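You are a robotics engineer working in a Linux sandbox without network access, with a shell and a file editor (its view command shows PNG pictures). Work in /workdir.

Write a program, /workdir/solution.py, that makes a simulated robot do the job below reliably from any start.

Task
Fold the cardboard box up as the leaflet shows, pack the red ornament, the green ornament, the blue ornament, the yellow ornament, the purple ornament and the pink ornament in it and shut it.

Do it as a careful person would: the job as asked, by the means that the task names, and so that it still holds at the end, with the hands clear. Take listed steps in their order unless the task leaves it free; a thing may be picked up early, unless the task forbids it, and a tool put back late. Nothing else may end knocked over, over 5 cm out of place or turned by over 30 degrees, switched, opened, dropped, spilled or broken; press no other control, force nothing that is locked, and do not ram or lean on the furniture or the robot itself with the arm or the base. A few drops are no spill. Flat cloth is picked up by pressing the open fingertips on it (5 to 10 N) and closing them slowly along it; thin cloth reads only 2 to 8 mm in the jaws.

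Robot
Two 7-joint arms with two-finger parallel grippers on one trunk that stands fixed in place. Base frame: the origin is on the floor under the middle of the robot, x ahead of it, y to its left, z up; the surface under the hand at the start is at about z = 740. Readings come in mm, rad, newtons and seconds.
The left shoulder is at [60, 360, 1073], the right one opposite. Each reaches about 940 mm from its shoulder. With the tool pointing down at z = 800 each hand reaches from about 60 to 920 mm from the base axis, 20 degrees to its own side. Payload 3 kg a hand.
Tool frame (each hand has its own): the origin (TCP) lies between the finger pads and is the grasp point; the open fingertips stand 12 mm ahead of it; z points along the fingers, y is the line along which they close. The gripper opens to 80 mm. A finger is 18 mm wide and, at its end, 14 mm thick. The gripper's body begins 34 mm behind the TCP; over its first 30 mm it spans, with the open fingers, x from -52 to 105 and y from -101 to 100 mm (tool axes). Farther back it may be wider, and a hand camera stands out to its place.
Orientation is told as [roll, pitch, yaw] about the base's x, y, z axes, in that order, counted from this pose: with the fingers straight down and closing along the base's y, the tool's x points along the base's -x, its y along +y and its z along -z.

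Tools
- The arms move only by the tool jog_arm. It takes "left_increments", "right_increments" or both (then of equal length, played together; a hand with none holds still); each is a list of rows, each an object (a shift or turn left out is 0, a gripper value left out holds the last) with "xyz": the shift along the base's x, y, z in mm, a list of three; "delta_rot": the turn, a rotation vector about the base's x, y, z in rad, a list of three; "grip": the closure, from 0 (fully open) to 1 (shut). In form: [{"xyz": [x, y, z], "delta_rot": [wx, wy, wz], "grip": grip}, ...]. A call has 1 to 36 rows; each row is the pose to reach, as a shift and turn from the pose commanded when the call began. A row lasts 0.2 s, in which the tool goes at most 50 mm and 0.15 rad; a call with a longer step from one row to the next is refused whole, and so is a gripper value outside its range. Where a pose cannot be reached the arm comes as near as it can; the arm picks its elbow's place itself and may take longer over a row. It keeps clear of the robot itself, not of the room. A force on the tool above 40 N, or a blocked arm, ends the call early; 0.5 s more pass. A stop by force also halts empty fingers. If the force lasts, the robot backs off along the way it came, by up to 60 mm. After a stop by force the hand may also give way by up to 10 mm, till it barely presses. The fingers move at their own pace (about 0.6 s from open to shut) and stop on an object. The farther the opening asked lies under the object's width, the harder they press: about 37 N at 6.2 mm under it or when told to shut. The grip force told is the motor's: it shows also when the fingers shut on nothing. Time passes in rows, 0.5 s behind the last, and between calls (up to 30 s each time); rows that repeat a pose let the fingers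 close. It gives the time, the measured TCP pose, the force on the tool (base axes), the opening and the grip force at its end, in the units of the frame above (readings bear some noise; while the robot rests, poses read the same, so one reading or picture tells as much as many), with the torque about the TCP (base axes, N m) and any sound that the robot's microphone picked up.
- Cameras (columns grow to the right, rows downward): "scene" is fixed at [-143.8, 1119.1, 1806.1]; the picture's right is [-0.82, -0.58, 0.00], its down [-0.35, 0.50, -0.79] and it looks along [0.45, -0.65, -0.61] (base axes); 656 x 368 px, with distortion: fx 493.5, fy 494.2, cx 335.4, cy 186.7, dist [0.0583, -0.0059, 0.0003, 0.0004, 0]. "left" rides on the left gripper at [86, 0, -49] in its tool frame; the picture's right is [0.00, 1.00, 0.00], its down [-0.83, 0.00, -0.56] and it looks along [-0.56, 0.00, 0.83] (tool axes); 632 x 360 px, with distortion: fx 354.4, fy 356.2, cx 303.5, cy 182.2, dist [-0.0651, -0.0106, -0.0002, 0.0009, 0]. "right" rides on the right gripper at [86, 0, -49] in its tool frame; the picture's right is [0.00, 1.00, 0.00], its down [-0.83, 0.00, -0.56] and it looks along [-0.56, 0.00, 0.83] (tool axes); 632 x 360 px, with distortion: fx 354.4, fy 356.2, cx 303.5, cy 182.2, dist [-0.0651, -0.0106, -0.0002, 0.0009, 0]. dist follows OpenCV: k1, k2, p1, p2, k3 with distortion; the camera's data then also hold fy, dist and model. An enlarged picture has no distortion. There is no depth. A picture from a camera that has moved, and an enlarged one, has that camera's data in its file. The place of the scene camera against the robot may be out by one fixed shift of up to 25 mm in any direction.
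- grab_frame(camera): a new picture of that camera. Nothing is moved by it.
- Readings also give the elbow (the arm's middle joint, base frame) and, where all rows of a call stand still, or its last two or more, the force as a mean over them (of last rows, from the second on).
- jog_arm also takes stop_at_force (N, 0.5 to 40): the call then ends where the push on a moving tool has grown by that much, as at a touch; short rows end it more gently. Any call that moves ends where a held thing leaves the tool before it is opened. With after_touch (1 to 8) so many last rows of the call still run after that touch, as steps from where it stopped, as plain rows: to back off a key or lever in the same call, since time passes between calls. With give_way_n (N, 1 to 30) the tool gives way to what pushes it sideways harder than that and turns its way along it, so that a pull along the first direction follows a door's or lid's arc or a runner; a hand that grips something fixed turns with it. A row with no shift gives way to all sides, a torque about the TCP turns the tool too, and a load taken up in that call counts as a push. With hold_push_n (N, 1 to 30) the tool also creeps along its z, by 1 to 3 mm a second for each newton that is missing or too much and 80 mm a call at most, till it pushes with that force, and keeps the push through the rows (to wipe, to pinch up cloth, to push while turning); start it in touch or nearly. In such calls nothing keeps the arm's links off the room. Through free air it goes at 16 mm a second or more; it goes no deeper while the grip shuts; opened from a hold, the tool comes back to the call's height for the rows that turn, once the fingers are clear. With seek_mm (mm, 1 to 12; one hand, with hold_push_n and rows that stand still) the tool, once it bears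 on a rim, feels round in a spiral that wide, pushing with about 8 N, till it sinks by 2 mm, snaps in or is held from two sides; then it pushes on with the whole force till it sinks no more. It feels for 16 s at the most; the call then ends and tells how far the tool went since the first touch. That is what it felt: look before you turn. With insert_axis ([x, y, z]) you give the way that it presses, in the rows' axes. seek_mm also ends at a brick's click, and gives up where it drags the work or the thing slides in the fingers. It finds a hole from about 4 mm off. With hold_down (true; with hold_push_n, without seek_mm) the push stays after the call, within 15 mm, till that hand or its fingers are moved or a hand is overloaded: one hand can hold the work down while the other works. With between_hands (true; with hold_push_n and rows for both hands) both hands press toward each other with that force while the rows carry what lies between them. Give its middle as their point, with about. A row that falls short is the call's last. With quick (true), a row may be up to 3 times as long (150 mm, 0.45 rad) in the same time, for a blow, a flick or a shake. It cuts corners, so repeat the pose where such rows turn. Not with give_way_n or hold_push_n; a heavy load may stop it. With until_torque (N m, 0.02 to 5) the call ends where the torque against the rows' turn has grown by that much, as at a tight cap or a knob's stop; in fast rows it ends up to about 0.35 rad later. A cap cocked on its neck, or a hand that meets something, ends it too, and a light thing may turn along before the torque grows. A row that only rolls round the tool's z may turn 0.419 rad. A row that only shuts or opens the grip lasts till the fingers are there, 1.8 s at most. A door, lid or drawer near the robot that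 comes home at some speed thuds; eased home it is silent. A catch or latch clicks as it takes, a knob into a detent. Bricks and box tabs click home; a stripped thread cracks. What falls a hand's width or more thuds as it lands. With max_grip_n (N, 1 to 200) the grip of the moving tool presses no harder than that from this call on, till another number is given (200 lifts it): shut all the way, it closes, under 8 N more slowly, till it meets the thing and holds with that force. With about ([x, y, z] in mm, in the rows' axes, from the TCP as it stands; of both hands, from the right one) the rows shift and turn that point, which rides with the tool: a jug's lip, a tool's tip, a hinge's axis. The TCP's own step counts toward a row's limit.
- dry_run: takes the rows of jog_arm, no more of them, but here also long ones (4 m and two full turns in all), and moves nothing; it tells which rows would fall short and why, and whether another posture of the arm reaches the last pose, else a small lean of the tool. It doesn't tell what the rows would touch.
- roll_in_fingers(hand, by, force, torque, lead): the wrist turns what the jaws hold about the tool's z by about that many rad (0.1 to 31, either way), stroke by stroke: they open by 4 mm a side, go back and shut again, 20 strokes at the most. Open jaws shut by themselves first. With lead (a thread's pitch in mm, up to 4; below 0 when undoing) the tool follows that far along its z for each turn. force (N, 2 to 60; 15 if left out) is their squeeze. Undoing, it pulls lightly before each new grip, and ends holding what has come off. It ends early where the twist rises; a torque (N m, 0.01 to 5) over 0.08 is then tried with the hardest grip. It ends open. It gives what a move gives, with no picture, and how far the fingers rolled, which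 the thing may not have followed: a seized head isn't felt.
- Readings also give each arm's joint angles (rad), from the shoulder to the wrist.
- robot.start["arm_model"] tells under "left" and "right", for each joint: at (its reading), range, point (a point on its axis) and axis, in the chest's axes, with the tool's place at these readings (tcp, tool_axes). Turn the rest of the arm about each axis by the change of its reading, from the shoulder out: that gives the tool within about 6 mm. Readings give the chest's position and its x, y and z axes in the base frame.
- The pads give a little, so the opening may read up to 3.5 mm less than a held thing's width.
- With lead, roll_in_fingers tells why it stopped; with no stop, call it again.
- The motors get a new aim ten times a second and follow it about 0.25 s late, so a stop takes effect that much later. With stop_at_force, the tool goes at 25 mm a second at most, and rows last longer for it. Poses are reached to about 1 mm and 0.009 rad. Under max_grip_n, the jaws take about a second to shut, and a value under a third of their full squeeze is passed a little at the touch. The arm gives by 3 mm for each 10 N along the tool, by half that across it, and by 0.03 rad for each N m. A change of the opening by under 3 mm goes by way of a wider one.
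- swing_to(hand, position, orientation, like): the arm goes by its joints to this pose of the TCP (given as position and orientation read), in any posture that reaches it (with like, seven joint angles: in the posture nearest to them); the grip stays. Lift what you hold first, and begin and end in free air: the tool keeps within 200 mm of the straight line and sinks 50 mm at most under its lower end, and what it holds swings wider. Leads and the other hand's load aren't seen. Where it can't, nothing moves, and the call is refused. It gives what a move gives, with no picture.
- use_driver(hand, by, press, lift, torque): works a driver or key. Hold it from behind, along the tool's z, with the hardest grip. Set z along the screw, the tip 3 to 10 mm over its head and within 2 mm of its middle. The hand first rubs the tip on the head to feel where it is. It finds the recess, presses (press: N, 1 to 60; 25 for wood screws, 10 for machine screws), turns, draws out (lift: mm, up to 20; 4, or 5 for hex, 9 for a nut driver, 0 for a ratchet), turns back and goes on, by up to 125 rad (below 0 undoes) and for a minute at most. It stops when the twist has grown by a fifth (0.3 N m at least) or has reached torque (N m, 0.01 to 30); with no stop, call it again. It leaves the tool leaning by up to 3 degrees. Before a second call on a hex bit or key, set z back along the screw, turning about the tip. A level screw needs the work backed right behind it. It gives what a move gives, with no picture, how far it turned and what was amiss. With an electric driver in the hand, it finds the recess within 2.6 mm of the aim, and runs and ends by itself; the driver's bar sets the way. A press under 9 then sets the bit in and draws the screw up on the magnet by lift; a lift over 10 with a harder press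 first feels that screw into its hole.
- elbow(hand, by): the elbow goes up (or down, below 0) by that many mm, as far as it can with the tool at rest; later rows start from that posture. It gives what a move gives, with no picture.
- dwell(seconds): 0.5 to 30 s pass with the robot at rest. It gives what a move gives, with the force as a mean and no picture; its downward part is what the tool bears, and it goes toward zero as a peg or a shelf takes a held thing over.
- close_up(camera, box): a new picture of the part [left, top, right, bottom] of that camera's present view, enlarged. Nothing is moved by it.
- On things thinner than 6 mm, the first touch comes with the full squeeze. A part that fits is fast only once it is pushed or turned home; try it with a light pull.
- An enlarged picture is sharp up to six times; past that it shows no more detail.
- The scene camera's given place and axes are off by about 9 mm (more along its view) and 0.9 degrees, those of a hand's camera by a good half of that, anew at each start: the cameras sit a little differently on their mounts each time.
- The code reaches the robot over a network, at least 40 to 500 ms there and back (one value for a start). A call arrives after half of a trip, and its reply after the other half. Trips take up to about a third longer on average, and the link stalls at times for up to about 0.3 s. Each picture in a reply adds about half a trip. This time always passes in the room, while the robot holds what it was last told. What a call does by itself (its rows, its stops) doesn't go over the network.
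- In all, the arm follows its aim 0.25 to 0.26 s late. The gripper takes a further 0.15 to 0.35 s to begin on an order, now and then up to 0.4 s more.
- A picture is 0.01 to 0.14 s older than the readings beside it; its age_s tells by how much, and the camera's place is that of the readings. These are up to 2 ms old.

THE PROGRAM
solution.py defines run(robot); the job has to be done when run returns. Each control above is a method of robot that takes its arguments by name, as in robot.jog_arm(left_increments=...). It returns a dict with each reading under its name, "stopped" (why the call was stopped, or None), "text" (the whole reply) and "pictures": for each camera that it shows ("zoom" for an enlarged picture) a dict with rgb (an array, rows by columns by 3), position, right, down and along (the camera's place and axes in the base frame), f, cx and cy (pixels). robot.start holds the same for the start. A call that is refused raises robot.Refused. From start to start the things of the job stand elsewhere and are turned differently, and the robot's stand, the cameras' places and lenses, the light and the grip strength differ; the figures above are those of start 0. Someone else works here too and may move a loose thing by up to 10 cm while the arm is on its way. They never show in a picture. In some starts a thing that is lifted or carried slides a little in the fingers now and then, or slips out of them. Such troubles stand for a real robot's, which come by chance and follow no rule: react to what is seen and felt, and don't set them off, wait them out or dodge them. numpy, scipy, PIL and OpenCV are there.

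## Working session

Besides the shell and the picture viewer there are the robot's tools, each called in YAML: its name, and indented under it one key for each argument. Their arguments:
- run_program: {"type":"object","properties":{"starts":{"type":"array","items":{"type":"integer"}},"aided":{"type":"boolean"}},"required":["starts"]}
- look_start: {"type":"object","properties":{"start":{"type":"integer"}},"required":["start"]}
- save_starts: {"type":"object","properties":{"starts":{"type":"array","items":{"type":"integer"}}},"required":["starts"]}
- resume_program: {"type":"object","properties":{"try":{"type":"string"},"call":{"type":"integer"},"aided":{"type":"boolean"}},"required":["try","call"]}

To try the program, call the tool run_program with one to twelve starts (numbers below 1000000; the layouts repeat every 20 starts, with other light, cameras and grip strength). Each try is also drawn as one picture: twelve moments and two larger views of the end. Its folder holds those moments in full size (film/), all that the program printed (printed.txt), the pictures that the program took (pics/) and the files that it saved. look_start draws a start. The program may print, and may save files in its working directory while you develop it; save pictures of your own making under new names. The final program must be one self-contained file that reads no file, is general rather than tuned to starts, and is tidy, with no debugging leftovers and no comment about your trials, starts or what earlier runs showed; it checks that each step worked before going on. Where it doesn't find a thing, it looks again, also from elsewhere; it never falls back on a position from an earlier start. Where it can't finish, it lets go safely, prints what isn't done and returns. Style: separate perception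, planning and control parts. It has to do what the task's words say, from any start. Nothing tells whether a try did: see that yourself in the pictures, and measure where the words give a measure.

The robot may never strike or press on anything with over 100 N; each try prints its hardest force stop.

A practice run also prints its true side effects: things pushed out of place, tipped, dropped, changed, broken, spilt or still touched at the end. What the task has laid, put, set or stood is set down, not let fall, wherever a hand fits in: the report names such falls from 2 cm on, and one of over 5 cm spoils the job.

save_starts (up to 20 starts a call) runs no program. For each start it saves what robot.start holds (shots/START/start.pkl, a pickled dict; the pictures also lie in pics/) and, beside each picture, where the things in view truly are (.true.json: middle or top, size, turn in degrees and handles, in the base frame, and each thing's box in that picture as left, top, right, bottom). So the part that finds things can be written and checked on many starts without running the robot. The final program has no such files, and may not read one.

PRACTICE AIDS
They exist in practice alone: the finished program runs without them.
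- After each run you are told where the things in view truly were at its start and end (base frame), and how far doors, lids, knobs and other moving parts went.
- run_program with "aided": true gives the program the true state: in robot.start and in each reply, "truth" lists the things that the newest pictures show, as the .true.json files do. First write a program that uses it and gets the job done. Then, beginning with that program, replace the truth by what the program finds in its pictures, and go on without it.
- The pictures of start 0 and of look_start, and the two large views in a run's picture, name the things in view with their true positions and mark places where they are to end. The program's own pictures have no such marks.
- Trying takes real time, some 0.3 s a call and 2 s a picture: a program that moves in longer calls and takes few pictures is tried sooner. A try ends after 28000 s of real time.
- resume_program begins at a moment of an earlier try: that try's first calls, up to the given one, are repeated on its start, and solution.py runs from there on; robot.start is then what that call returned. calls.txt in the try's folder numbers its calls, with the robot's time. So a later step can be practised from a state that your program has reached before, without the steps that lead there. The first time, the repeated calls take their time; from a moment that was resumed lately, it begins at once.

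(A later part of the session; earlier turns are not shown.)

```bash
cd /workdir && cat src/00_head.py src/10_model.py src/20_perception.py
```

```text
"""Fold a cardboard mailer box from its flat blank, pack six ornaments in it and shut it.

The file has five parts: geometry, the model of the box, perception, planning and control.
Lengths are in mm and angles in degrees.  The box frame has its origin on the table under the
middle of the box's base: u points to the lid, v to the left and w up.
"""
import math
from collections import namedtuple

import cv2
import numpy as np
from scipy import ndimage
from scipy.optimize import least_squares
from scipy.spatial.transform import Rotation

HANDS = ('left', 'right')
SIDE = {'left': 1, 'right': -1}
OTHER = {'left': 'right', 'right': 'left'}
TABLE_Z = 740.0


class Trouble(Exception):
    """A step cannot be finished."""


class Mishap(Trouble):
    """A try at a step went wrong; the step may be tried again."""


# ======================================================================================
# Geometry
# ======================================================================================

def vec(*values):
    return np.array(values, float)


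def sin(angle):
    return math.sin(math.radians(angle))


def cos(angle):
    return math.cos(math.radians(angle))


def unit(v):
    return v / np.linalg.norm(v, axis=-1, keepdims=True)


def turn(axis, angle):
    """Rotation matrix about a unit axis."""
    x, y, z = axis
    k = np.array([[0, -z, y], [z, 0, -x], [-y, x, 0]])
    return np.eye(3) + sin(angle) * k + (1 - cos(angle)) * k @ k


def heading(angle):
    """Unit vector in the u-w plane, raised by the angle from the u axis."""
    return vec(cos(angle), 0, sin(angle))


U, V, W = np.eye(3)
TOOL_DOWN = np.diag([-1.0, 1.0, -1.0])

Pose = namedtuple('Pose', 'position axes opening')


class Frame:
    """A place and a turn on the table."""

    def __init__(self, x, y, angle, z=TABLE_Z):
        self.origin, self.angle, self.axes = vec(x, y, z), angle, turn(W, angle)

    def to_base(self, points):
        return self.origin + points @ self.axes.T

    def to_local(self, points):
        return (points - self.origin) @ self.axes

    def moved(self, u=0.0, v=0.0, angle=0.0):
        x, y, z = self.to_base(vec(u, v, 0))
        return Frame(x, y, self.angle + angle, z)

    def towards(self, other, share):
        x, y, z = self.origin + share * (other.origin - self.origin)
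        return Frame(x, y, self.angle + share * (other.angle - self.angle), z)

    def path(self, poses):
        """Hand poses given in this frame, told in the base frame."""
        return [Pose(self.to_base(p.position), self.axes @ p.axes, p.opening) for p in poses]



# ======================================================================================
# The box as the leaflet shows it: card panels joined by creases
# ======================================================================================

PLY = 1.4                                       # half the card's thickness
HALF_LENGTH, HALF_WIDTH = 69.0, 86.5            # the base, from its middle to its creases
SIDE_HEIGHT, WALL_HEIGHT, WALL_TOP = 38.5, 39.0, 6.0
EAR_HINGE, LID_LENGTH, LID_HALF_WIDTH = 66.0, 128.0, 82.0
ORNAMENT_RADIUS, ORNAMENT_HEIGHT = 21.0, 16.0

# In the flat blank a panel hangs on its parent at a crease that lies so far out in that direction.
Panel = namedtuple('Panel', 'parent outward crease outline')


def cut_blank():
    def across(*half):
        return vec(*half, *[(u, -v) for u, v in reversed(half)])

    def ear(length):
        return vec((65.7, 89.4), (65.7, 123.1), (45.7 + length, 123.1), (65.7 + length, 113), (65.7 + length, 89.4))

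    panels = {
        'base': Panel(None, U, 0, across((-69.1, 86.5), (69.1, 86.5))),
        'front wall': Panel('base', -U, 69.1, across((-109, 86.8), (-69.1, 86.8))),
        'wall top': Panel('front wall', -U, 108.2, across((-115, 83.4), (-108.2, 83.4))),
        'inner wall': Panel('wall top', -U, 115, across((-151.7, 80.4), (-115, 83.4))),
        'back wall': Panel('base', U, 69.1, across((69.1, 86), (109, 86))),
        'lid': Panel('back wall', U, 108.2, across((108.2, 82.5), (235.8, 82.5))),
        'flap': Panel('lid', U, 235.6, across((235.6, 77.1), (266.2, 65.2)))}
    side_wall = vec((-66.6, 86.5), (-66.6, 125), (66.6, 125), (66.6, 86.5))
    tab = vec((-151.7, 30), (-154.7, 32), (-154.7, 63), (-151.7, 65))
    wing = vec((113.5, 82), (116.6, 91), (123.6, 98.7), (133.8, 105.6), (147.3, 112.7), (216.7, 112.7), (228.9, 82))
    for hand, side in SIDE.items():
        panels[hand + ' side'] = Panel('base', side * V, 86.5, side_wall * (1, side))
        panels[hand + ' front ear'] = Panel(hand + ' side', -U, 65.7, ear(50.3) * (-1, side))
        panels[hand + ' back ear'] = Panel(hand + ' side', U, 65.7, ear(45.9) * (1, side))
        panels[hand + ' tab'] = Panel('inner wall', -U, 151.7, tab * (1, side))
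        panels[hand + ' wing'] = Panel('lid', side * V, 82, wing * (1, side))
    return panels


PANELS = cut_blank()
NAMES = list(PANELS)


class Box:
    """Where the box stands and how far each panel is folded up."""

    def __init__(self, frame, folds=None):
        self.frame, self.folds = frame, {**dict.fromkeys(NAMES, 0.0), **(folds or {})}

    def folded(self, folds):
        return Box(self.frame, {**self.folds, **folds})

    def placed(self, frame):
        return Box(frame, self.folds)

    def placements(self):
        """Rotations and shifts that take each panel from the flat blank to the base frame."""
        done = {None: (self.frame.axes, self.frame.to_base(PLY * W))}
        for name, panel in PANELS.items():
            axes, shift = done[panel.parent]
            fold = turn((panel.outward[1], -panel.outward[0], 0), self.folds[name])
            hinge = panel.crease * panel.outward
            done[name] = axes @ fold, shift + axes @ (hinge - fold @ hinge)
        return np.array([done[name][0] for name in NAMES]), np.array([done[name][1] for name in NAMES])

    def locate(self, panels, points):
        """Points of the flat blank, each on the panel with that index, in the base frame."""
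        axes, shifts = self.placements()
        return np.einsum('nij,nj->ni', axes[panels], points) + shifts[panels]


def outline_normals(outline):
    """The outward normal of each edge of a convex outline."""
    step = np.roll(outline, -1, 0) - outline
    normals = unit(step[:, ::-1] * (1, -1))
    return normals * np.sign(np.sum(normals * (outline - outline.mean(0)), 1))[:, None]


def prism(outline, low, high):
    """A convex solid as planes (normal, offset), always nine of them."""
    normals = outline_normals(outline)
    planes = [(*n, 0, n @ p) for n, p in zip(normals, outline)] + [(0, 0, -1, -low)]
    return vec(*planes, *[(0, 0, 1, high)] * (9 - len(planes)))


def moved_solids(solids, axes, shifts):
    normals = solids[..., :3] @ np.swapaxes(axes, -1, -2)
    return np.dstack([normals, solids[..., 3] + np.sum(normals * shifts[..., None, :], -1)])


def sample_edges(spacing=4.0):
    """Points along all panel outlines: the panel's index, the point, the way along and the way out."""
    rows = []
    for index, panel in enumerate(PANELS.values()):
        for start, end, out in zip(panel.outline, np.roll(panel.outline, -1, 0), outline_normals(panel.outline)):
            count = int(np.linalg.norm(end - start) / spacing)
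            rows += [(index, *(start + (end - start) * (k + 0.5) / count), 0, *unit(end - start), 0, *out, 0)
                     for k in range(count)]
    rows = np.array(rows)
    return rows[:, 0].astype(int), rows[:, 1:4], rows[:, 4:7], rows[:, 7:]


def hanging_on(name):
    """The indices of a panel and of all that it carries."""
    return [NAMES.index(name)] + [k for child in NAMES if PANELS[child].parent == name for k in hanging_on(child)]


def block(x0, x1, y0, y1, z0, z1):
    return prism(vec((x0, y0), (x0, y1), (x1, y1), (x1, y0)), z0, z1)


PANEL_SOLIDS = np.array([prism(panel.outline, -PLY, PLY) for panel in PANELS.values()])
EDGE_PANEL, EDGE_POINT, EDGE_ALONG, EDGE_OUT = sample_edges()
EDGE_IS_CUT = np.all([(EDGE_PANEL == k) | np.any((EDGE_POINT + 0.45 * EDGE_OUT) @ solid[:, :3].T > solid[:, 3] + 0.3, 1)
                      for k, solid in enumerate(PANEL_SOLIDS)], 0)

# The hand in its tool frame.
CAMERA_PLACE, CAMERA_SLANT = (86.0, 0.0, -49.0), 34.2
HAND_BODY = [block(-36, 36, -106, 106, -120, -30), block(-58, 112, -32, 32, -95, -28), block(-62, 62, -62, 62, -330, -100)]


def hand_solids(pose, with_body):
    """What hides the view: the two fingers and, seen from elsewhere, the gripper and the wrist."""
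    gap = pose.opening / 2
    parts = [block(-13, 13, *sorted((side * (gap - 3), side * (gap + thick))), -40, tip)
             for side in (1, -1) for thick, tip in ((18, 16), (32, -4))]
    return moved_solids(np.array(parts + HAND_BODY * with_body), pose.axes, pose.position)


# ======================================================================================
# Perception
# ======================================================================================

CARD_TINT = 0.4                                 # how much redder than the table the card is, as log(red / blue)


def sample(image, pixels, outside=0.0):
    """Values of an image between its pixels."""
    flat = pixels.reshape(-1, 2).astype(np.float32)
    padded = np.resize(flat, (math.ceil(max(len(flat), 1) / 1000), 1000, 2))
    values = cv2.remap(image, padded, None, cv2.INTER_LINEAR, borderValue=[outside] * 3)
    return values.reshape(-1, *image.shape[2:])[:len(flat)].reshape(*pixels.shape[:-1], *image.shape[2:])


def first_hit(eye, rays, solids):
    """For each ray the index of the nearest convex solid that it meets (-1 for none) and how far that is."""
    planes = solids.astype(np.float32)
    slope = planes[..., :3] @ rays.T.astype(np.float32)
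    slope[np.abs(slope) < 1e-9] = 1e-9
    reach = (planes[..., 3] - planes[..., :3] @ eye.astype(np.float32))[..., None] / slope
    enter = np.where(slope < 0, reach, 0).max(1).clip(0)
    leave = np.where(slope > 0, reach, np.inf).min(1)
    depth = np.where(enter < leave, enter, np.inf)
    nearest = depth.min(0)
    return np.where(np.isfinite(nearest), depth.argmin(0), -1), nearest


class Camera:
    """What is learnt about a hand camera: how it sits on its mount and how it shows the table's white."""

    def __init__(self):
        self.mount, self.white = np.zeros(6), None


class View:
    """A picture without distortion, with its camera and with the hands that hide parts of it."""

    def __init__(self, picture, camera, hands):
        self.camera, self.hands = camera, hands
        self.place = vec(*picture['position'])
        self.axes = np.stack([unit(vec(*picture[name])) for name in ('right', 'down', 'along')], 1)
        self.focal, self.centre = vec(picture['f'], picture.get('fy', picture['f'])), vec(picture['cx'], picture['cy'])
        matrix = vec((self.focal[0], 0, self.centre[0]), (0, self.focal[1], self.centre[1]), (0, 0, 1))
        rgb = cv2.undistort(np.ascontiguousarray(picture['rgb']), matrix, vec(*picture.get('dist', [0] * 5)))
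        self.size = vec(*rgb.shape[1::-1])
        self.rgb = cv2.GaussianBlur(rgb.astype(np.float32), (0, 0), 0.7)
        logs = np.log(self.rgb + 6)
        if camera.white is None:
            bright = logs[logs[..., 2] > np.percentile(logs[..., 2], 80)]
            camera.white = np.median(bright - bright.mean(1, keepdims=True), 0)
        self.logs = logs - camera.white
        self.light, self.tint = self.logs.mean(2), self.logs[..., 0] - self.logs[..., 2]
        green = 2 * self.logs[..., 1] - self.logs[..., 0] - self.logs[..., 2]
        self.chroma = np.dstack([self.tint, green])
        self.card = np.clip(self.tint / CARD_TINT * 2 - 0.5, 0, 1) * np.clip((0.4 - np.abs(green)) / 0.16, 0, 1)
        ridges = cv2.morphologyEx(self.light, cv2.MORPH_BLACKHAT, cv2.getStructuringElement(cv2.MORPH_ELLIPSE, (9, 9)))
        self.ridges = cv2.GaussianBlur(ridges, (0, 0), 1)

    def eye(self):
        mount = self.camera.mount
        return self.place + self.axes @ mount[:3], self.axes @ Rotation.from_rotvec(np.radians(mount[3:])).as_matrix()

    def project(self, points):
        place, axes = self.eye()
        local = (points - place) @ axes
        return local[..., :2] / np.maximum(local[..., 2:], 1) * self.focal + self.centre

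    def rays(self, pixels):
        flat = (pixels - self.centre) / self.focal
        return unit(np.concatenate([flat, np.ones_like(flat[..., :1])], -1)) @ self.eye()[1].T

    def at_height(self, pixels, z):
        place, rays = self.eye()[0], self.rays(pixels)
        return place + rays * (z - place[2]) / np.minimum(rays[..., 2:], -1e-3)

    def contains(self, pixels, margin=3):
        return np.all((pixels > margin) & (pixels < self.size - 1 - margin), -1)

    def meets(self, pixels, box=None):
        """What each pixel shows and how far off: a panel's index, a higher one for a hand, or -1."""
        solids = self.hands if box is None else np.concatenate([moved_solids(PANEL_SOLIDS, *box.placements()), self.hands])
        return first_hit(self.eye()[0], self.rays(pixels), solids)


Edges = namedtuple('Edges', 'panels points pixels normals')


def projected_edges(view, box, chosen):
    """The chosen outline points in a picture: the middle of the card's edge, how squarely the camera
    sees that edge, and the Edges at its outer rim."""
    panels = EDGE_PANEL[chosen]
    axes, shifts = (x[panels] for x in box.placements())
    middle, along, out = (np.einsum('nij,nj->ni', axes, x[chosen]) for x in (EDGE_POINT, EDGE_ALONG, EDGE_OUT))
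    middle += shifts
    pixels = view.project(middle)
    normals = unit(view.project(middle + along) - pixels + 1e-9)[:, ::-1] * (1, -1)
    normals *= np.sign(np.sum(normals * (view.project(middle + out) - pixels), 1))[:, None]
    face = np.sign(np.sum(normals * (view.project(middle + axes[..., 2]) - pixels), 1))[:, None]
    rim = Edges(panels, EDGE_POINT[chosen] + PLY * face * W, view.project(middle + PLY * face * axes[..., 2]), normals)
    return middle, np.sum(out * unit(view.eye()[0] - middle), 1), rim


def outer_edges(view, box):
    """The points of the box's outline against the background, with their normals in the picture."""
    edges = projected_edges(view, box, slice(None))[2]
    for offset in (1.0, 4.0):
        free = view.meets(edges.pixels + offset * edges.normals, box)[0] < 0
        edges = Edges(*[x[free] for x in edges])
    return edges


def match_edges(view, edges, reach):
    """How far along its normal each outline point finds card ending against the table; nan where it doesn't."""
    steps = np.arange(-reach - 3, reach + 3.01, 0.5)
    pixels = edges.pixels[:, None] + steps[:, None] * edges.normals[:, None]
    card, blue = sample(view.card, pixels, np.nan), sample(view.rgb[..., 2], pixels, np.nan)
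    rise = np.nan_to_num((blue[:, 2:] - blue[:, :-2])[:, 4:-4] / (blue[:, 10:] + 10))
    ends = np.nan_to_num(card[:, :-10] - card[:, 10:])
    steps = steps[5:-5]
    score = np.where(ends > 0.35, rise, 0) * np.exp(-0.5 * (steps / (reach + 1)) ** 2)
    best, rows = score[:, 1:-1].argmax(1) + 1, np.arange(len(score))
    before, peak, after = (rise[rows, best + k] for k in (-1, 0, 1))
    offset = steps[best] + 0.25 * np.clip((before - after) / np.minimum(before - 2 * peak + after, -1e-6), -2, 2)
    return np.where(score[rows, best] > 0.04, offset, np.nan)


def fit_box(views, box, folds=(), place=True, cameras=(), reaches=(12, 7, 4, 3)):
    """Fits the box's outline to the views by its place, the named folds and the cameras' mounts.

    Returns the box and the share of its outline that was found where it should be.
    """
    def build(values):
        for k, camera in enumerate(cameras):
            camera.mount = values[3 + len(folds) + 6 * k:][:6]
        return Box(Frame(*values[:3]), {**box.folds, **dict(zip(folds, values[3:]))})

    def places(values, matches):
        state = build(values)
        return np.concatenate([np.sum(view.project(state.locate(e.panels, e.points)) * e.normals, 1)
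                               for view, e in matches])

    start = vec(*box.frame.origin[:2], box.frame.angle, *[box.folds[name] for name in folds], *[0] * 6 * len(cameras))
    spread = vec(*(30, 30, 10) * np.full(3, 1 if place else 1e-5), *[12] * len(folds), *[3, 3, 3, .3, .3, .3] * len(cameras))
    values, found = start.copy(), 0.0
    values[3 + len(folds):] = np.ravel([camera.mount for camera in cameras])
    for reach in reaches:
        state = build(values)
        matches = [(view, outer_edges(view, state)) for view in views]
        matches = [(view, Edges(*[x[view.contains(e.pixels)] for x in e])) for view, e in matches]
        offsets = np.concatenate([match_edges(view, e, reach) for view, e in matches])
        good = np.isfinite(offsets)
        if good.sum() < 12:
            return box, 0.0
        now = places(values, matches)
        slopes = np.stack([(places(values + 0.01 * step, matches) - now) / 0.01 for step in np.eye(len(values))], 1)[good]
        change = np.zeros(len(values))
        for scale in np.geomspace(reach / 2, max(reach / 8, 0.5), 5):
            weighted = slopes.T / (1 + ((offsets[good] - slopes @ change) / scale) ** 2) / (3 * scale ** 2)
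            change = np.linalg.solve(weighted @ slopes + np.diag(spread ** -2),
                                     weighted @ offsets[good] + (start - values) / spread ** 2)
        values = values + change
        found = np.sum(np.abs(offsets[good] - slopes @ change) < 1.5) / len(offsets)
    return build(values), found


def search_box(views, box, span, turns):
    """The place, within the span and the turns of the given one, where the box's outline fits best."""
    shifts = np.stack(np.meshgrid(*[np.arange(-span, span + 1, 14.0)] * 2, [0]), -1).reshape(-1, 1, 3)
    angles = np.arange(-turns, turns + 1, 4.0)
    scores = np.zeros((len(angles), len(shifts)))
    for view in views:
        card = cv2.GaussianBlur(view.card, (0, 0), 3)
        edges = outer_edges(view, box)
        edges = Edges(*[x[::max(len(x) // 100, 1)] for x in edges])
        for k, angle in enumerate(angles):
            pixels = view.project(box.placed(box.frame.moved(angle=angle)).locate(edges.panels, edges.points) + shifts)
            step = sample(card, pixels - 9 * edges.normals, np.nan) - sample(card, pixels + 9 * edges.normals, np.nan)
            scores[k] += np.nansum(step, 1)
    k, shift = np.unravel_index(scores.argmax(), scores.shape)
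    return box.placed(Frame(*(box.frame.origin + shifts[shift, 0])[:2], box.frame.angle + angles[k]))


def edge_evidence(view, box, chosen):
    """How well the picture bears out the chosen edges: as card ending against the table, or as dark cut lines."""
    middle, facing, rim = projected_edges(view, box, chosen)
    pixels = view.project(middle)
    shown = view.contains(pixels) & (view.meets(pixels, box)[1] > np.linalg.norm(middle - view.eye()[0], axis=1) - 6)
    inner, outer = (rim.pixels + side * 2 * rim.normals for side in (-1, 1))
    alone = view.meets(outer, box)[0] < 0
    dark = np.minimum(sample(view.ridges, pixels) / 0.2, 1.5) * np.clip(facing * 2, 0, 1)
    step = np.minimum(np.abs(sample(view.light, outer) - sample(view.light, inner)) / 0.5, 1)
    card = sample(view.card, inner)
    seen = np.where(alone, np.maximum(card - sample(view.card, outer), 0) * (1 + step) / 2, step / 2)
    return np.sum(shown * (alone | EDGE_IS_CUT[chosen]) * (np.maximum(seen, dark) + card - 1.3))


def measure_fold(views, box, name, angles):
    """Of the given angles and those between, the one at which the panel fits the views best."""
    def best(candidates):
        return max(candidates, key=lambda a: sum(edge_evidence(view, box.folded({name: a}), slice(None)) for view in views))

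    return best(best(angles) + np.arange(-2.0, 2.1))
```

```bash
cd /workdir && cat src/22_room.py src/24_ornaments.py src/30_planning.py
```

```text
def taken_cells(views, box):
    """A 2 mm grid round the flat blank, and which of its cells don't show bare table or the blank."""
    xs, ys = box.frame.origin[0] + np.arange(-260, 420, 2.0), box.frame.origin[1] + np.arange(-220, 221, 2.0)
    cells = np.stack(np.broadcast_arrays(xs[:, None], ys, TABLE_Z), -1)
    blank = np.zeros(cells.shape[:2], np.uint8)
    for panel in PANELS.values():
        corners = box.frame.to_base(np.pad(panel.outline, ((0, 0), (0, 1))))
        cv2.fillConvexPoly(blank, np.int32((corners[:, 1::-1] - (ys[0], xs[0])) / 2 + 0.5), 1)
    blank, near_blank = (ndimage.maximum_filter(blank, size) > 0 for size in (5, 15))
    seen, taken = np.zeros_like(blank), np.zeros_like(blank)
    for view in views:
        pixels = view.project(cells)
        shown = view.contains(pixels, 8) & ~blank
        shown[shown] = view.meets(pixels[shown])[0] < 0
        tint, light = sample(cv2.GaussianBlur(view.tint, (0, 0), 1), pixels), sample(view.light, pixels)
        table = shown & near_blank
        taken |= shown & ((np.abs(tint - np.median(tint[table])) > 0.05) | (light < np.median(light[table]) - 1)
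                          | (ndimage.grey_closing(light, 5) - light > 0.15))
        seen |= shown
    return xs, ys, ~blank & (~seen | ndimage.binary_opening(taken, np.ones((2, 2))))


def free_span(places, taken, inside):
    return places[taken & (places < inside)].max(initial=places[0]), places[taken & (places > inside)].min(initial=places[-1])


def free_length(views, box):
    """The x of the table's near edge and of whatever stands beyond the blank."""
    xs, ys, taken = taken_cells(views, box)
    rows = ndimage.maximum_filter1d(taken[:, np.abs(ys - box.frame.origin[1]) < 130], 3, axis=0).mean(1) > 0.2
    return free_span(xs, rows, box.frame.origin[0])


def free_width(views, box, x):
    """The y of the things to the right and to the left of the blank, around that x."""
    xs, ys, taken = taken_cells(views, box)
    return free_span(ys, taken[np.abs(xs - x) < 60].mean(0) > 0.15, box.frame.origin[1])


# ---- The ornaments: wooden discs with a coloured face inside a pale rim

COLOURS = {'red': (0.85, -0.6), 'green': (0.03, 0.62), 'blue': (-0.5, -0.1), 'yellow': (1.0, 0.6),
           'purple': (-0.1, -0.56), 'pink': (0.3, -0.38)}
PLAIN = ((0, 0), (0.25, 0.06), (0.45, 0.08), (0.7, 0.12), (1.0, 0.14))      # white, pale wood and card
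FACE_RADIUS = 18.5


def colour_mask(view, colour):
    shades = vec(*COLOURS.values(), *PLAIN).astype(np.float32)
    nearest = np.sum((view.chroma[..., None, :] - shades) ** 2, -1).argmin(-1)
    return ((nearest == list(COLOURS).index(colour)) & (view.light > 3.1)).astype(np.uint8)


def fit_face(view, colour, centre):
    """Fits a level circle to the face's outline.  Returns its centre and the share of the outline that fits."""
    ring = vec(*[(cos(a), sin(a), 0) for a in range(0, 360, 6)])
    contrast = vec(*COLOURS[colour]) - PLAIN[1]
    strength = ((view.chroma - PLAIN[1]) @ contrast / (contrast @ contrast)).astype(np.float32)
    height, found = centre[2], 0.0
    for reach in (7, 3):
        radii = FACE_RADIUS + np.arange(-reach, reach, 0.25)
        pixels = view.project(centre + radii[:, None] * ring[:, None])
        values = np.clip(sample(strength, pixels, np.nan), 0, 1)
        fall = np.nan_to_num(values[:, :-6] - values[:, 6:]) * np.linspace(1, 1.3, len(radii) - 6)
        edge = pixels[np.arange(len(ring)), fall.argmax(1) + 3][fall.max(1) > 0.35]
        if len(edge) < 12:
            return centre, 0.0

        def misses(c):
            return np.append(np.linalg.norm(view.at_height(edge, c[2]) - c, axis=1) - FACE_RADIUS, (c[2] - height) / 12)

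        fit = least_squares(misses, centre, loss='cauchy', f_scale=0.4)
        centre, found = fit.x, np.sum(np.abs(fit.fun[:-1]) < 0.8) / len(ring)
    return centre, found


def find_ornament(view, colour):
    """The middle of the face of that colour, or None."""
    mask = colour_mask(view, colour)
    best, best_found = None, 0.45
    for contour in cv2.findContours(cv2.morphologyEx(mask, cv2.MORPH_CLOSE, np.ones((3, 3))), cv2.RETR_EXTERNAL,
                                    cv2.CHAIN_APPROX_SIMPLE)[0]:
        hull = cv2.convexHull(contour)[:, 0]
        outline = view.at_height(hull.astype(float), TABLE_Z + 22)[:, :2].astype(np.float32)
        (x, y), radius = cv2.minEnclosingCircle(outline)
        if len(hull) < 5 or not 14 < radius < 26 or cv2.contourArea(outline) < 550:
            continue
        if mask[cv2.fillConvexPoly(np.zeros_like(mask), hull, 1) > 0].mean() < 0.45:
            continue
        centre, found = fit_face(view, colour, vec(x, y, TABLE_Z + 22))
        if found > best_found:
            best, best_found = centre, found
    return best


# ======================================================================================
# Planning: hand paths in the box frame.  They are laid out for the left hand; mirrored()
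# gives the right hand's.
# ======================================================================================

OPEN, SHUT = 80.0, 0.0
TIP, HALF_FINGER, FINGER = 12.0, 9.0, 14.0      # fingertip ahead of the TCP, half width, thickness
MIRROR = np.diag([1.0, -1.0, 1.0])


def mirrored(hand, path):
    if hand == 'left':
        return list(path)
    return [Pose(MIRROR @ p.position, MIRROR @ p.axes @ MIRROR, p.opening) for p in path]


def upright(yaw=-90.0, lean=0.0, pitch=0.0):
    """Tool axes with the fingers down; the wrist leans to the left and pitches to the front."""
    return turn(V, -pitch) @ turn(U, -lean) @ turn(W, yaw) @ TOOL_DOWN


def touching(at, axes, opening, point=(0, 0, 0)):
    """The pose that brings a point of the tool to a place."""
    return Pose(vec(*at) - axes @ vec(*point), axes, opening)


def shifted(pose, u=0.0, v=0.0, w=0.0, opening=None):
    return Pose(pose.position + vec(u, v, w), pose.axes, pose.opening if opening is None else opening)


# ---- Looking

def watch_pose(u=20.0, v=125.0, w=235.0):
    """Above and beside the box, with the hand camera looking across it."""
    return Pose(vec(u, v, w), upright(), OPEN)


def survey_pose(eye, aim):
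    """Puts the hand camera at the eye, looking ahead and down at the aim's u."""
    pitch = math.degrees(math.atan2(aim - eye[0], eye[2])) - CAMERA_SLANT
    return touching(eye, upright(0, 0, pitch), OPEN, CAMERA_PLACE)


# ---- Where to work

def folding_place(near, far):
    """The x for the flat blank: all of it on the table, and well within both arms' reach."""
    return min(max(500, near + 170), far - 277)


def lane_middle(y, right, left):
    """The y that leaves the fingers room on both sides of the blank."""
    margin = min(160, (left - right) / 2)
    return min(max(y, right + margin), left - margin)


def closing_place(near, far):
    """The x for the box once its front wall is up."""
    return min(max(490, near + 90), far - 277)


def slide_frames(start, goal):
    """Squares the box up in its lane, then moves it along."""
    squared = Frame(start.origin[0], goal.origin[1], goal.angle)
    frames = []
    for a, b in ((start, squared), (squared, goal)):
        count = math.ceil(max(np.linalg.norm(b.origin - a.origin) / 8, abs(b.angle - a.angle) / 2.5))
        frames += [a.towards(b, (k + 1) / count) for k in range(count)]
    return frames


# ---- Holding

def press_pose():
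    """Open fingertips on the base and the flat lid, out of the other hand's way."""
    return Pose(vec(88, 58, 16), upright(lean=8), OPEN)


def pinch_pose(w=27.0, opening=SHUT, tipped=0.0):
    """Jaws across the double front wall; the box may be tipped up about its front edge."""
    tip, edge = turn(V, -tipped), vec(-70, 0, 0)
    return Pose(edge + tip @ (vec(-66, 58, w) - edge), tip @ upright(), opening)


# ---- The sides

def side_pose(v, w, lean=0.0):
    return touching((0, v, w), upright(lean=lean), 48, (-HALF_FINGER, 0, TIP))


def drag_pose():
    """Fingertips that bear lightly on the flat side."""
    return side_pose(106, 0.3, -8)


def side_landing():
    return side_pose(129.5, 0, -8)


def side_lift_path():
    """The finger's face squeezes against the edge of the side, which rises with it."""
    def lifted(angle):
        radius = np.interp(angle, [12, 16, 25, 30], [31.5, 32.5, 32.5, 34.5])
        height = (radius + (SIDE_HEIGHT - radius) * max(0, 1 - angle / 40)) * sin(angle)
        return side_pose(HALF_WIDTH + radius * cos(angle), height, -8 * max(0, 1 - angle / 60))

    return ([side_pose(v, 0, -8) for v in (127, 124, 121, 118, 118, 118)]
            + [lifted(a) for a in (4, 8, 12, 12, 16, 20, 25, 25, *range(30, 71, 5))]
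            + [side_pose(102, 46), side_pose(115, 46), side_pose(128, 50)])


def side_push(angle):
    """The fingertip on the outer face of the side."""
    if angle < 90:
        return side_pose(HALF_WIDTH + SIDE_HEIGHT * cos(angle) + PLY * sin(angle),
                         max(1, PLY + SIDE_HEIGHT * sin(angle) - 11))
    return side_pose(HALF_WIDTH + 28 * cos(angle) + PLY * sin(angle), PLY + 28 * sin(angle) - PLY * cos(angle))


def side_crease_paths(rest):
    """Folds the side, which rests at that angle, far over, so that it springs back upright."""
    start = min(rest, 70)
    come = [shifted(side_push(start), v=8, w=w) for w in (45, 25, 10, 0)]
    over = [side_push(a) for a in (*np.arange(start, 150, 8), 150, 150, 157, 157, 164, 164, 170)]
    return come + over, [side_push(a) for a in np.linspace(150, 65, 7)] + [side_pose(106, 70)]


def side_nudge_paths():
    """Sets a side upright again that its front ear has dragged outward."""
    def at(v, w):
        return touching((-45, v, w), upright(), SHUT, (-HALF_FINGER, 0, TIP))

    return [at(108, 60), at(108, 22), at(98, 22), at(90, 22), at(86.5, 22)], [at(100, 22), at(100, 70)]


# ---- The ears

def ear_push(end, angle, w=13.0):
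    """Shut fingers on the outer face of the front (end -1) or back (end 1) ear."""
    if angle < 0:
        at, face = vec(end * 96, 89.4 - 47 * sin(angle), w), 1
    else:
        if angle <= 90:
            radius, face = np.interp(angle, [0, 30, 55, 90], [32, 36, 42, 38.6]), 1
        else:
            radius, face = np.interp(angle, [90, 110, 160], [20.6, 19.5, 28]), -1
        at = (vec(end * EAR_HINGE, 88, w) + radius * vec(end * cos(angle), -sin(angle), 0)
              + PLY * vec(end * sin(angle), cos(angle), 0))
    away = vec(end * max(sin(angle), 0), max(cos(angle), 0), 0)
    axes = Rotation.from_rotvec(np.cross(W, away) * math.radians(10)).as_matrix() @ upright()
    return touching(at, axes, SHUT, (-HALF_FINGER * face, -end * FINGER, TIP))


def ear_paths(end):
    """Folds the ear far in, so that it springs back square; then the way off it."""
    come = [shifted(ear_push(end, -45), u=-end * u, w=w) for u, w in ((60, 60), (45, 20), (25, 5), (0, 0))]
    over = [ear_push(end, a) for a in (-30, -15, *np.linspace(0, 160, 15))]
    return come + over, [ear_push(end, a) for a in np.linspace(145, 75, 4)] + [ear_push(end, 75, 55)]


# ---- The front wall and the inner wall that is rolled over it

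def strip_pose(u, w, pitch, opening=44.0, outside=False):
    """The tip of the rear finger, by its outer face or its pad, at the front strip."""
    point = (0, opening / 2 + FINGER * outside, TIP)
    return touching((u, 12, w), upright(pitch=pitch), opening, point)


def strip_edge(angle, radius, pitch=-3.0):
    return strip_pose(-HALF_LENGTH - radius * cos(angle), radius * sin(angle), pitch, outside=True)


def strip_face(wall, bend, radius, pitch=30.0, outside=False):
    """On the outer face of the inner wall, which is bent so far from the front wall."""
    top = min(max(bend - 11, bend / 2), 85)
    point = (vec(-HALF_LENGTH, 0, PLY) + WALL_HEIGHT * heading(180 - wall) + WALL_TOP * heading(180 - wall - top)
             + radius * heading(180 - wall - bend) + PLY * heading(270 - wall - bend))
    return strip_pose(point[0], point[2], pitch, outside=outside)


def strip_leave_path():
    return [strip_pose(-135, 72, 0, outside=True), strip_pose(-170, 72, 0, outside=True)]


def wall_raise_path():
    """Goes under the lifted strip and pushes it upright."""
    return ([strip_pose(-165, w, 2, outside=True) for w in (72, 35, 20, 12)]
            + [strip_edge(a, 78, a / 2) for a in range(8, 61, 6)]
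            + [strip_face(wall, 10, 32, outside=True) for wall in (65, 75, 84)])


def roll_paths():
    """Bends the inner wall over the ears; then shuts the jaws on it, which brings its tabs over the slots."""
    bend = ([strip_face(*at, outside=True) for at in ((90, 18, 32), (91, 30, 32), (91, 30, 32), (91, 45, 34),
                                                      (91, 58, 38), (91, 58, 38))]
            + [strip_face(*at) for at in ((91, 64, 29), (91, 68, 30), (91, 68, 30), (88, 76, 30), (88, 84, 30), (88, 92, 30),
                                          (88, 92, 30), (88, 98, 30), (88, 104, 30), (88, 104, 30), (88, 113, 30, 27),
                                          (88, 122, 30, 23))])
    down = [strip_pose(-41, 24, 12, 38), strip_pose(-45, 19, 0, 30), strip_pose(-45, 19, 0, 30)]
    return bend, down


def latch_pose(u=-66.0, w=12.0, pitch=0.0, opening=SHUT):
    return strip_pose(u, w, pitch, opening)


# ---- The back wall, the wings and the flap

def lid_point(wall, lid, along, inward=0.0):
    """A point of the lid's middle line for these angles of the back wall and the lid."""
    return (vec(HALF_LENGTH, 0, PLY) + WALL_HEIGHT * heading(wall)
            + along * heading(wall + lid) + inward * heading(wall + lid + 90))


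def wing_lift(wall, lid, lean=25.0, tipped=0.0):
    """Slanted fingers under the edge of the flat wing."""
    edge = vec(-70, 0, 0)
    at = edge + turn(V, -tipped) @ (lid_point(wall, lid, 90, -PLY) + 113 * V - edge)
    return touching(at, upright(lean=lean), SHUT, (-HALF_FINGER, -FINGER, -TIP))


def back_wall_paths():
    """The holder tips the box, the lifter reaches under the lid; pairs of their paths, then the lifter's own two."""
    under = wing_lift(0, 0, tipped=16)
    tipping = [pinch_pose(), pinch_pose(tipped=16)], [shifted(under, v=35, w=30), shifted(under, v=35, w=-14)]
    reach = [shifted(under, v=v, w=-14) for v in (24, 12, 0)] + [shifted(under, w=-7), under, under]
    tips, walls = np.linspace(14, 0, 6), np.linspace(5, 35, 6)
    lowering = ([pinch_pose(tipped=16)] * len(reach) + [pinch_pose(tipped=t) for t in tips],
                reach + [wing_lift(a, min(0.6 * a, 9), tipped=t) for t, a in zip(tips, walls)])
    up = [wing_lift(a, 9, np.interp(a, [35, 60], [25, 35])) for a in range(42, 91, 7)] + [wing_lift(91, 14, 35)]
    off = shifted(wing_lift(42, 0), v=40)
    down = [wing_lift(*at, 35) for at in ((80, 8), (70, 5), (60, 2), (50, 0), (42, 0))] + [off, shifted(off, w=70)]
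    return tipping, lowering, up, down


def wing_grip(wall, lid, wing, opening, radius=22.0, inward=0.0, facing=None):
    """Jaws on the wing, coming slantwise from its front end."""
    angle = wall + lid if facing is None else facing
    along = heading(angle)
    out = V * cos(wing) + heading(angle + 90) * sin(wing)
    z, x = -along * cos(35) - out * sin(35), out * cos(35) - along * sin(35)
    at = lid_point(wall, lid, 98, inward) + LID_HALF_WIDTH * V + radius * out
    return Pose(at, np.stack([x, np.cross(z, x), z], 1), opening)


def wing_paths(top=100.0):
    """Grips the wing; folds it; lets it spring back in the jaws and leaves it."""
    rest = 0.52 * top
    grip = [wing_grip(45, 4, 0, OPEN, 75, 15, 65), wing_grip(45, 4, 0, OPEN, 22, 15, 65), wing_grip(65, 5, 0, OPEN, 22, 30),
            wing_grip(65, 5, 0, OPEN, 22, 30), wing_grip(65, 5, 0, 48, 22, 20), wing_grip(65, 5, 0, 20, 22, 6),
            wing_grip(65, 5, 0, SHUT)]
    fold = [wing_grip(65, 5, a, SHUT) for a in np.linspace(7, top, 14)]
    leave = ([wing_grip(wall, 5, a, SHUT) for wall, a in zip(np.linspace(62, 46, 6), np.linspace(top - 8, rest, 6))]
             + [wing_grip(46, 5, rest, 20)] * 3 + [wing_grip(46, 5, rest, 20, 70)])
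    return grip, fold, leave


def flap_grip(wall, flap, opening, radius=19.0, inward=0.0, v=45.0):
    """Jaws on the flap, coming from its free edge."""
    angle = wall + 5 + flap
    at = lid_point(wall, 5, LID_LENGTH) + radius * heading(angle) + inward * heading(angle + 90) + v * V
    return Pose(at, upright(pitch=angle - 90), opening)


def flap_paths(top=105.0):
    """Grips the flap; folds it; lets it spring back in the jaws and leaves it."""
    rest = 0.52 * top
    grip = [flap_grip(45, 15, OPEN, 75, 15, 75), flap_grip(45, 15, OPEN, 19, 15), flap_grip(55, 7, OPEN, 19, 25),
            flap_grip(62, 0, OPEN, 19, 30), flap_grip(62, 0, OPEN, 19, 30), flap_grip(62, 0, 48, 19, 20),
            flap_grip(62, 0, 20, 19, 6), flap_grip(62, 0, SHUT)]
    fold = [flap_grip(np.interp(a, [0, 40, top], [62, 60, 40]), a, SHUT) for a in np.linspace(7, top, 15)]
    leave = ([flap_grip(44, a, SHUT) for a in np.linspace(top - 8, rest, 6)]
             + [flap_grip(44, rest, 20)] * 3 + [flap_grip(44, rest, 20, 70)])
    return grip, fold, leave


# ---- Shutting the lid

def flap_point(wall, lid, direction, radius):
    """A point on the outer face of the flap, which points that way."""
    return lid_point(wall, lid, LID_LENGTH) + radius * heading(direction) + PLY * heading(direction - 90)


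def lid_push(wall, lid, lean=0.0, pitch=0.0, v=35.0, radius=9.0):
    """The inner finger on the flap's root, where its push bears down on the box."""
    at = flap_point(wall, lid, min(wall + lid + 60, 180 + pitch), radius) + v * V
    return touching(at, upright(-180, lean, pitch), OPEN, (-HALF_FINGER, OPEN / 2, TIP))


def lid_straddle(lid, v):
    """As lid_push, with the outer finger beside the left wing at v."""
    lean, pitch, radius = (np.interp(lid, [38, 74], span) for span in ((25, 21), (0, 12), (9, 2)))
    return lid_push(90, lid, lean, pitch, v - OPEN * cos(lean), radius)


def wing_push(lid, v):
    """Shut fingers beside the wing."""
    axes = upright(lean=20, pitch=np.interp(lid, [38, 74], [-20, 12]))
    return touching(lid_point(90, lid, 97, 17) + v * V, axes, SHUT, (-HALF_FINGER, 0, TIP))


def front_stop():
    return touching((-HALF_LENGTH - PLY, 0, 25), upright(0, 0, 20), OPEN, (-HALF_FINGER, 0, TIP))


def back_stop():
    return touching((HALF_LENGTH + PLY, 0, 35), upright(-180, 0, -12), OPEN, (-HALF_FINGER, 0, TIP))


def flap_push(lid, flap):
    return touching(flap_point(90, lid, 90 + lid + flap, 16), upright(0, 0, 12), OPEN, (-HALF_FINGER, 0, TIP))


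def lid_press(lid):
    return touching(lid_point(90, lid, 116, -PLY), upright(0, 0, 12), OPEN, (HALF_FINGER, 0, TIP))


def lid_raise_paths(wall):
    """The stop's and the pusher's way to the box; then the pusher's, which brings the lid half over."""
    come = ([shifted(front_stop(), u=-15, w=w) for w in (85, 30, 5)] + [shifted(front_stop(), u=-1)],
            [shifted(lid_push(wall, 0), u=15, w=w) for w in (70, 30, 10, 0)])
    over = ([lid_push(*at) for at in zip(np.linspace(wall, 82, 7), np.linspace(0, 6, 7))]
            + [lid_push(*at) for at in ((88, 8), (90, 13), (90, 13), (90, 19, 5), (90, 24, 11), (90, 29, 17),
                                        (90, 34, 22), (90, 38, 25))])
    return come, over


def stop_to_wing_path():
    return [shifted(front_stop(), u=-15), shifted(front_stop(), u=-40, w=35), Pose(vec(-110, 110, 110), upright(-45), SHUT),
            Pose(vec(-50, 150, 120), upright(), SHUT), wing_push(38, 112)]


def wings_in_paths():
    """Pairs of paths: both hands squeeze the wings; lower the lid by them; and let go."""
    def both(places):
        return [lid_straddle(*at) for at in places], [wing_push(*at) for at in places]

    squeeze = both([(38, v) for v in (104, 98, 92, 87, 83, 80, 78.5, 78.5, 80)])
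    lower = both([(lid, 80) for lid in (42, 46, 50, 50, 55, 60, 60, 65, 70, 74)])
    straddler, pusher = both([(74, 84), (74, 90), (74, 90)])
    leave = (straddler + [shifted(straddler[-1], w=w) for w in (5, 10, 20, 30, 50)],
             pusher + [wing_push(74, v) for v in (95, 100, 110, 120, 125)])
    return squeeze, lower, leave


def flap_tuck_paths(lid):
    """The stop's and the pusher's way to the box; then the pusher's, which puts the flap behind the front wall."""
    first = flap_push(lid, 54)
    come = ([Pose(vec(100, 60, 150), back_stop().axes, OPEN), shifted(back_stop(), u=6, w=55), shifted(back_stop(), u=6),
             back_stop()],
            [Pose(vec(-120, 60, 150), first.axes, OPEN), shifted(first, u=-30, w=40), shifted(first, u=-30),
             shifted(first, u=-20)])
    bend = ([shifted(first, u=u) for u in (-15, -10, -5, 0)] + [flap_push(lid, a) for a in (65, 75, 85, 85)]
            + [shifted(flap_push(lid, 95), u=4)] + [shifted(flap_push(lid, 105), u=6.5)] * 3)
    last = flap_push(79.5, 103)
    lower = [shifted(flap_push(a, 103), u=6.5) for a in (*np.linspace(lid, 79.5, 4)[1:], 79.5)]
    return come, bend + lower + [shifted(last, u=-2), shifted(last, u=-12), shifted(last, u=-14, w=30)]


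def back_stop_leave_path():
    return [shifted(back_stop(), u=10), shifted(back_stop(), u=15, w=55), Pose(vec(100, 200, 180), upright(-120), OPEN)]


def lid_shut_paths():
    """Presses the lid home; then the way off it."""
    return ([shifted(lid_press(79), w=15)] + [lid_press(lid) for lid in (79, 82, 85, 88, 90, 91)],
            [shifted(lid_press(90), w=w) for w in (10, 60)])
```

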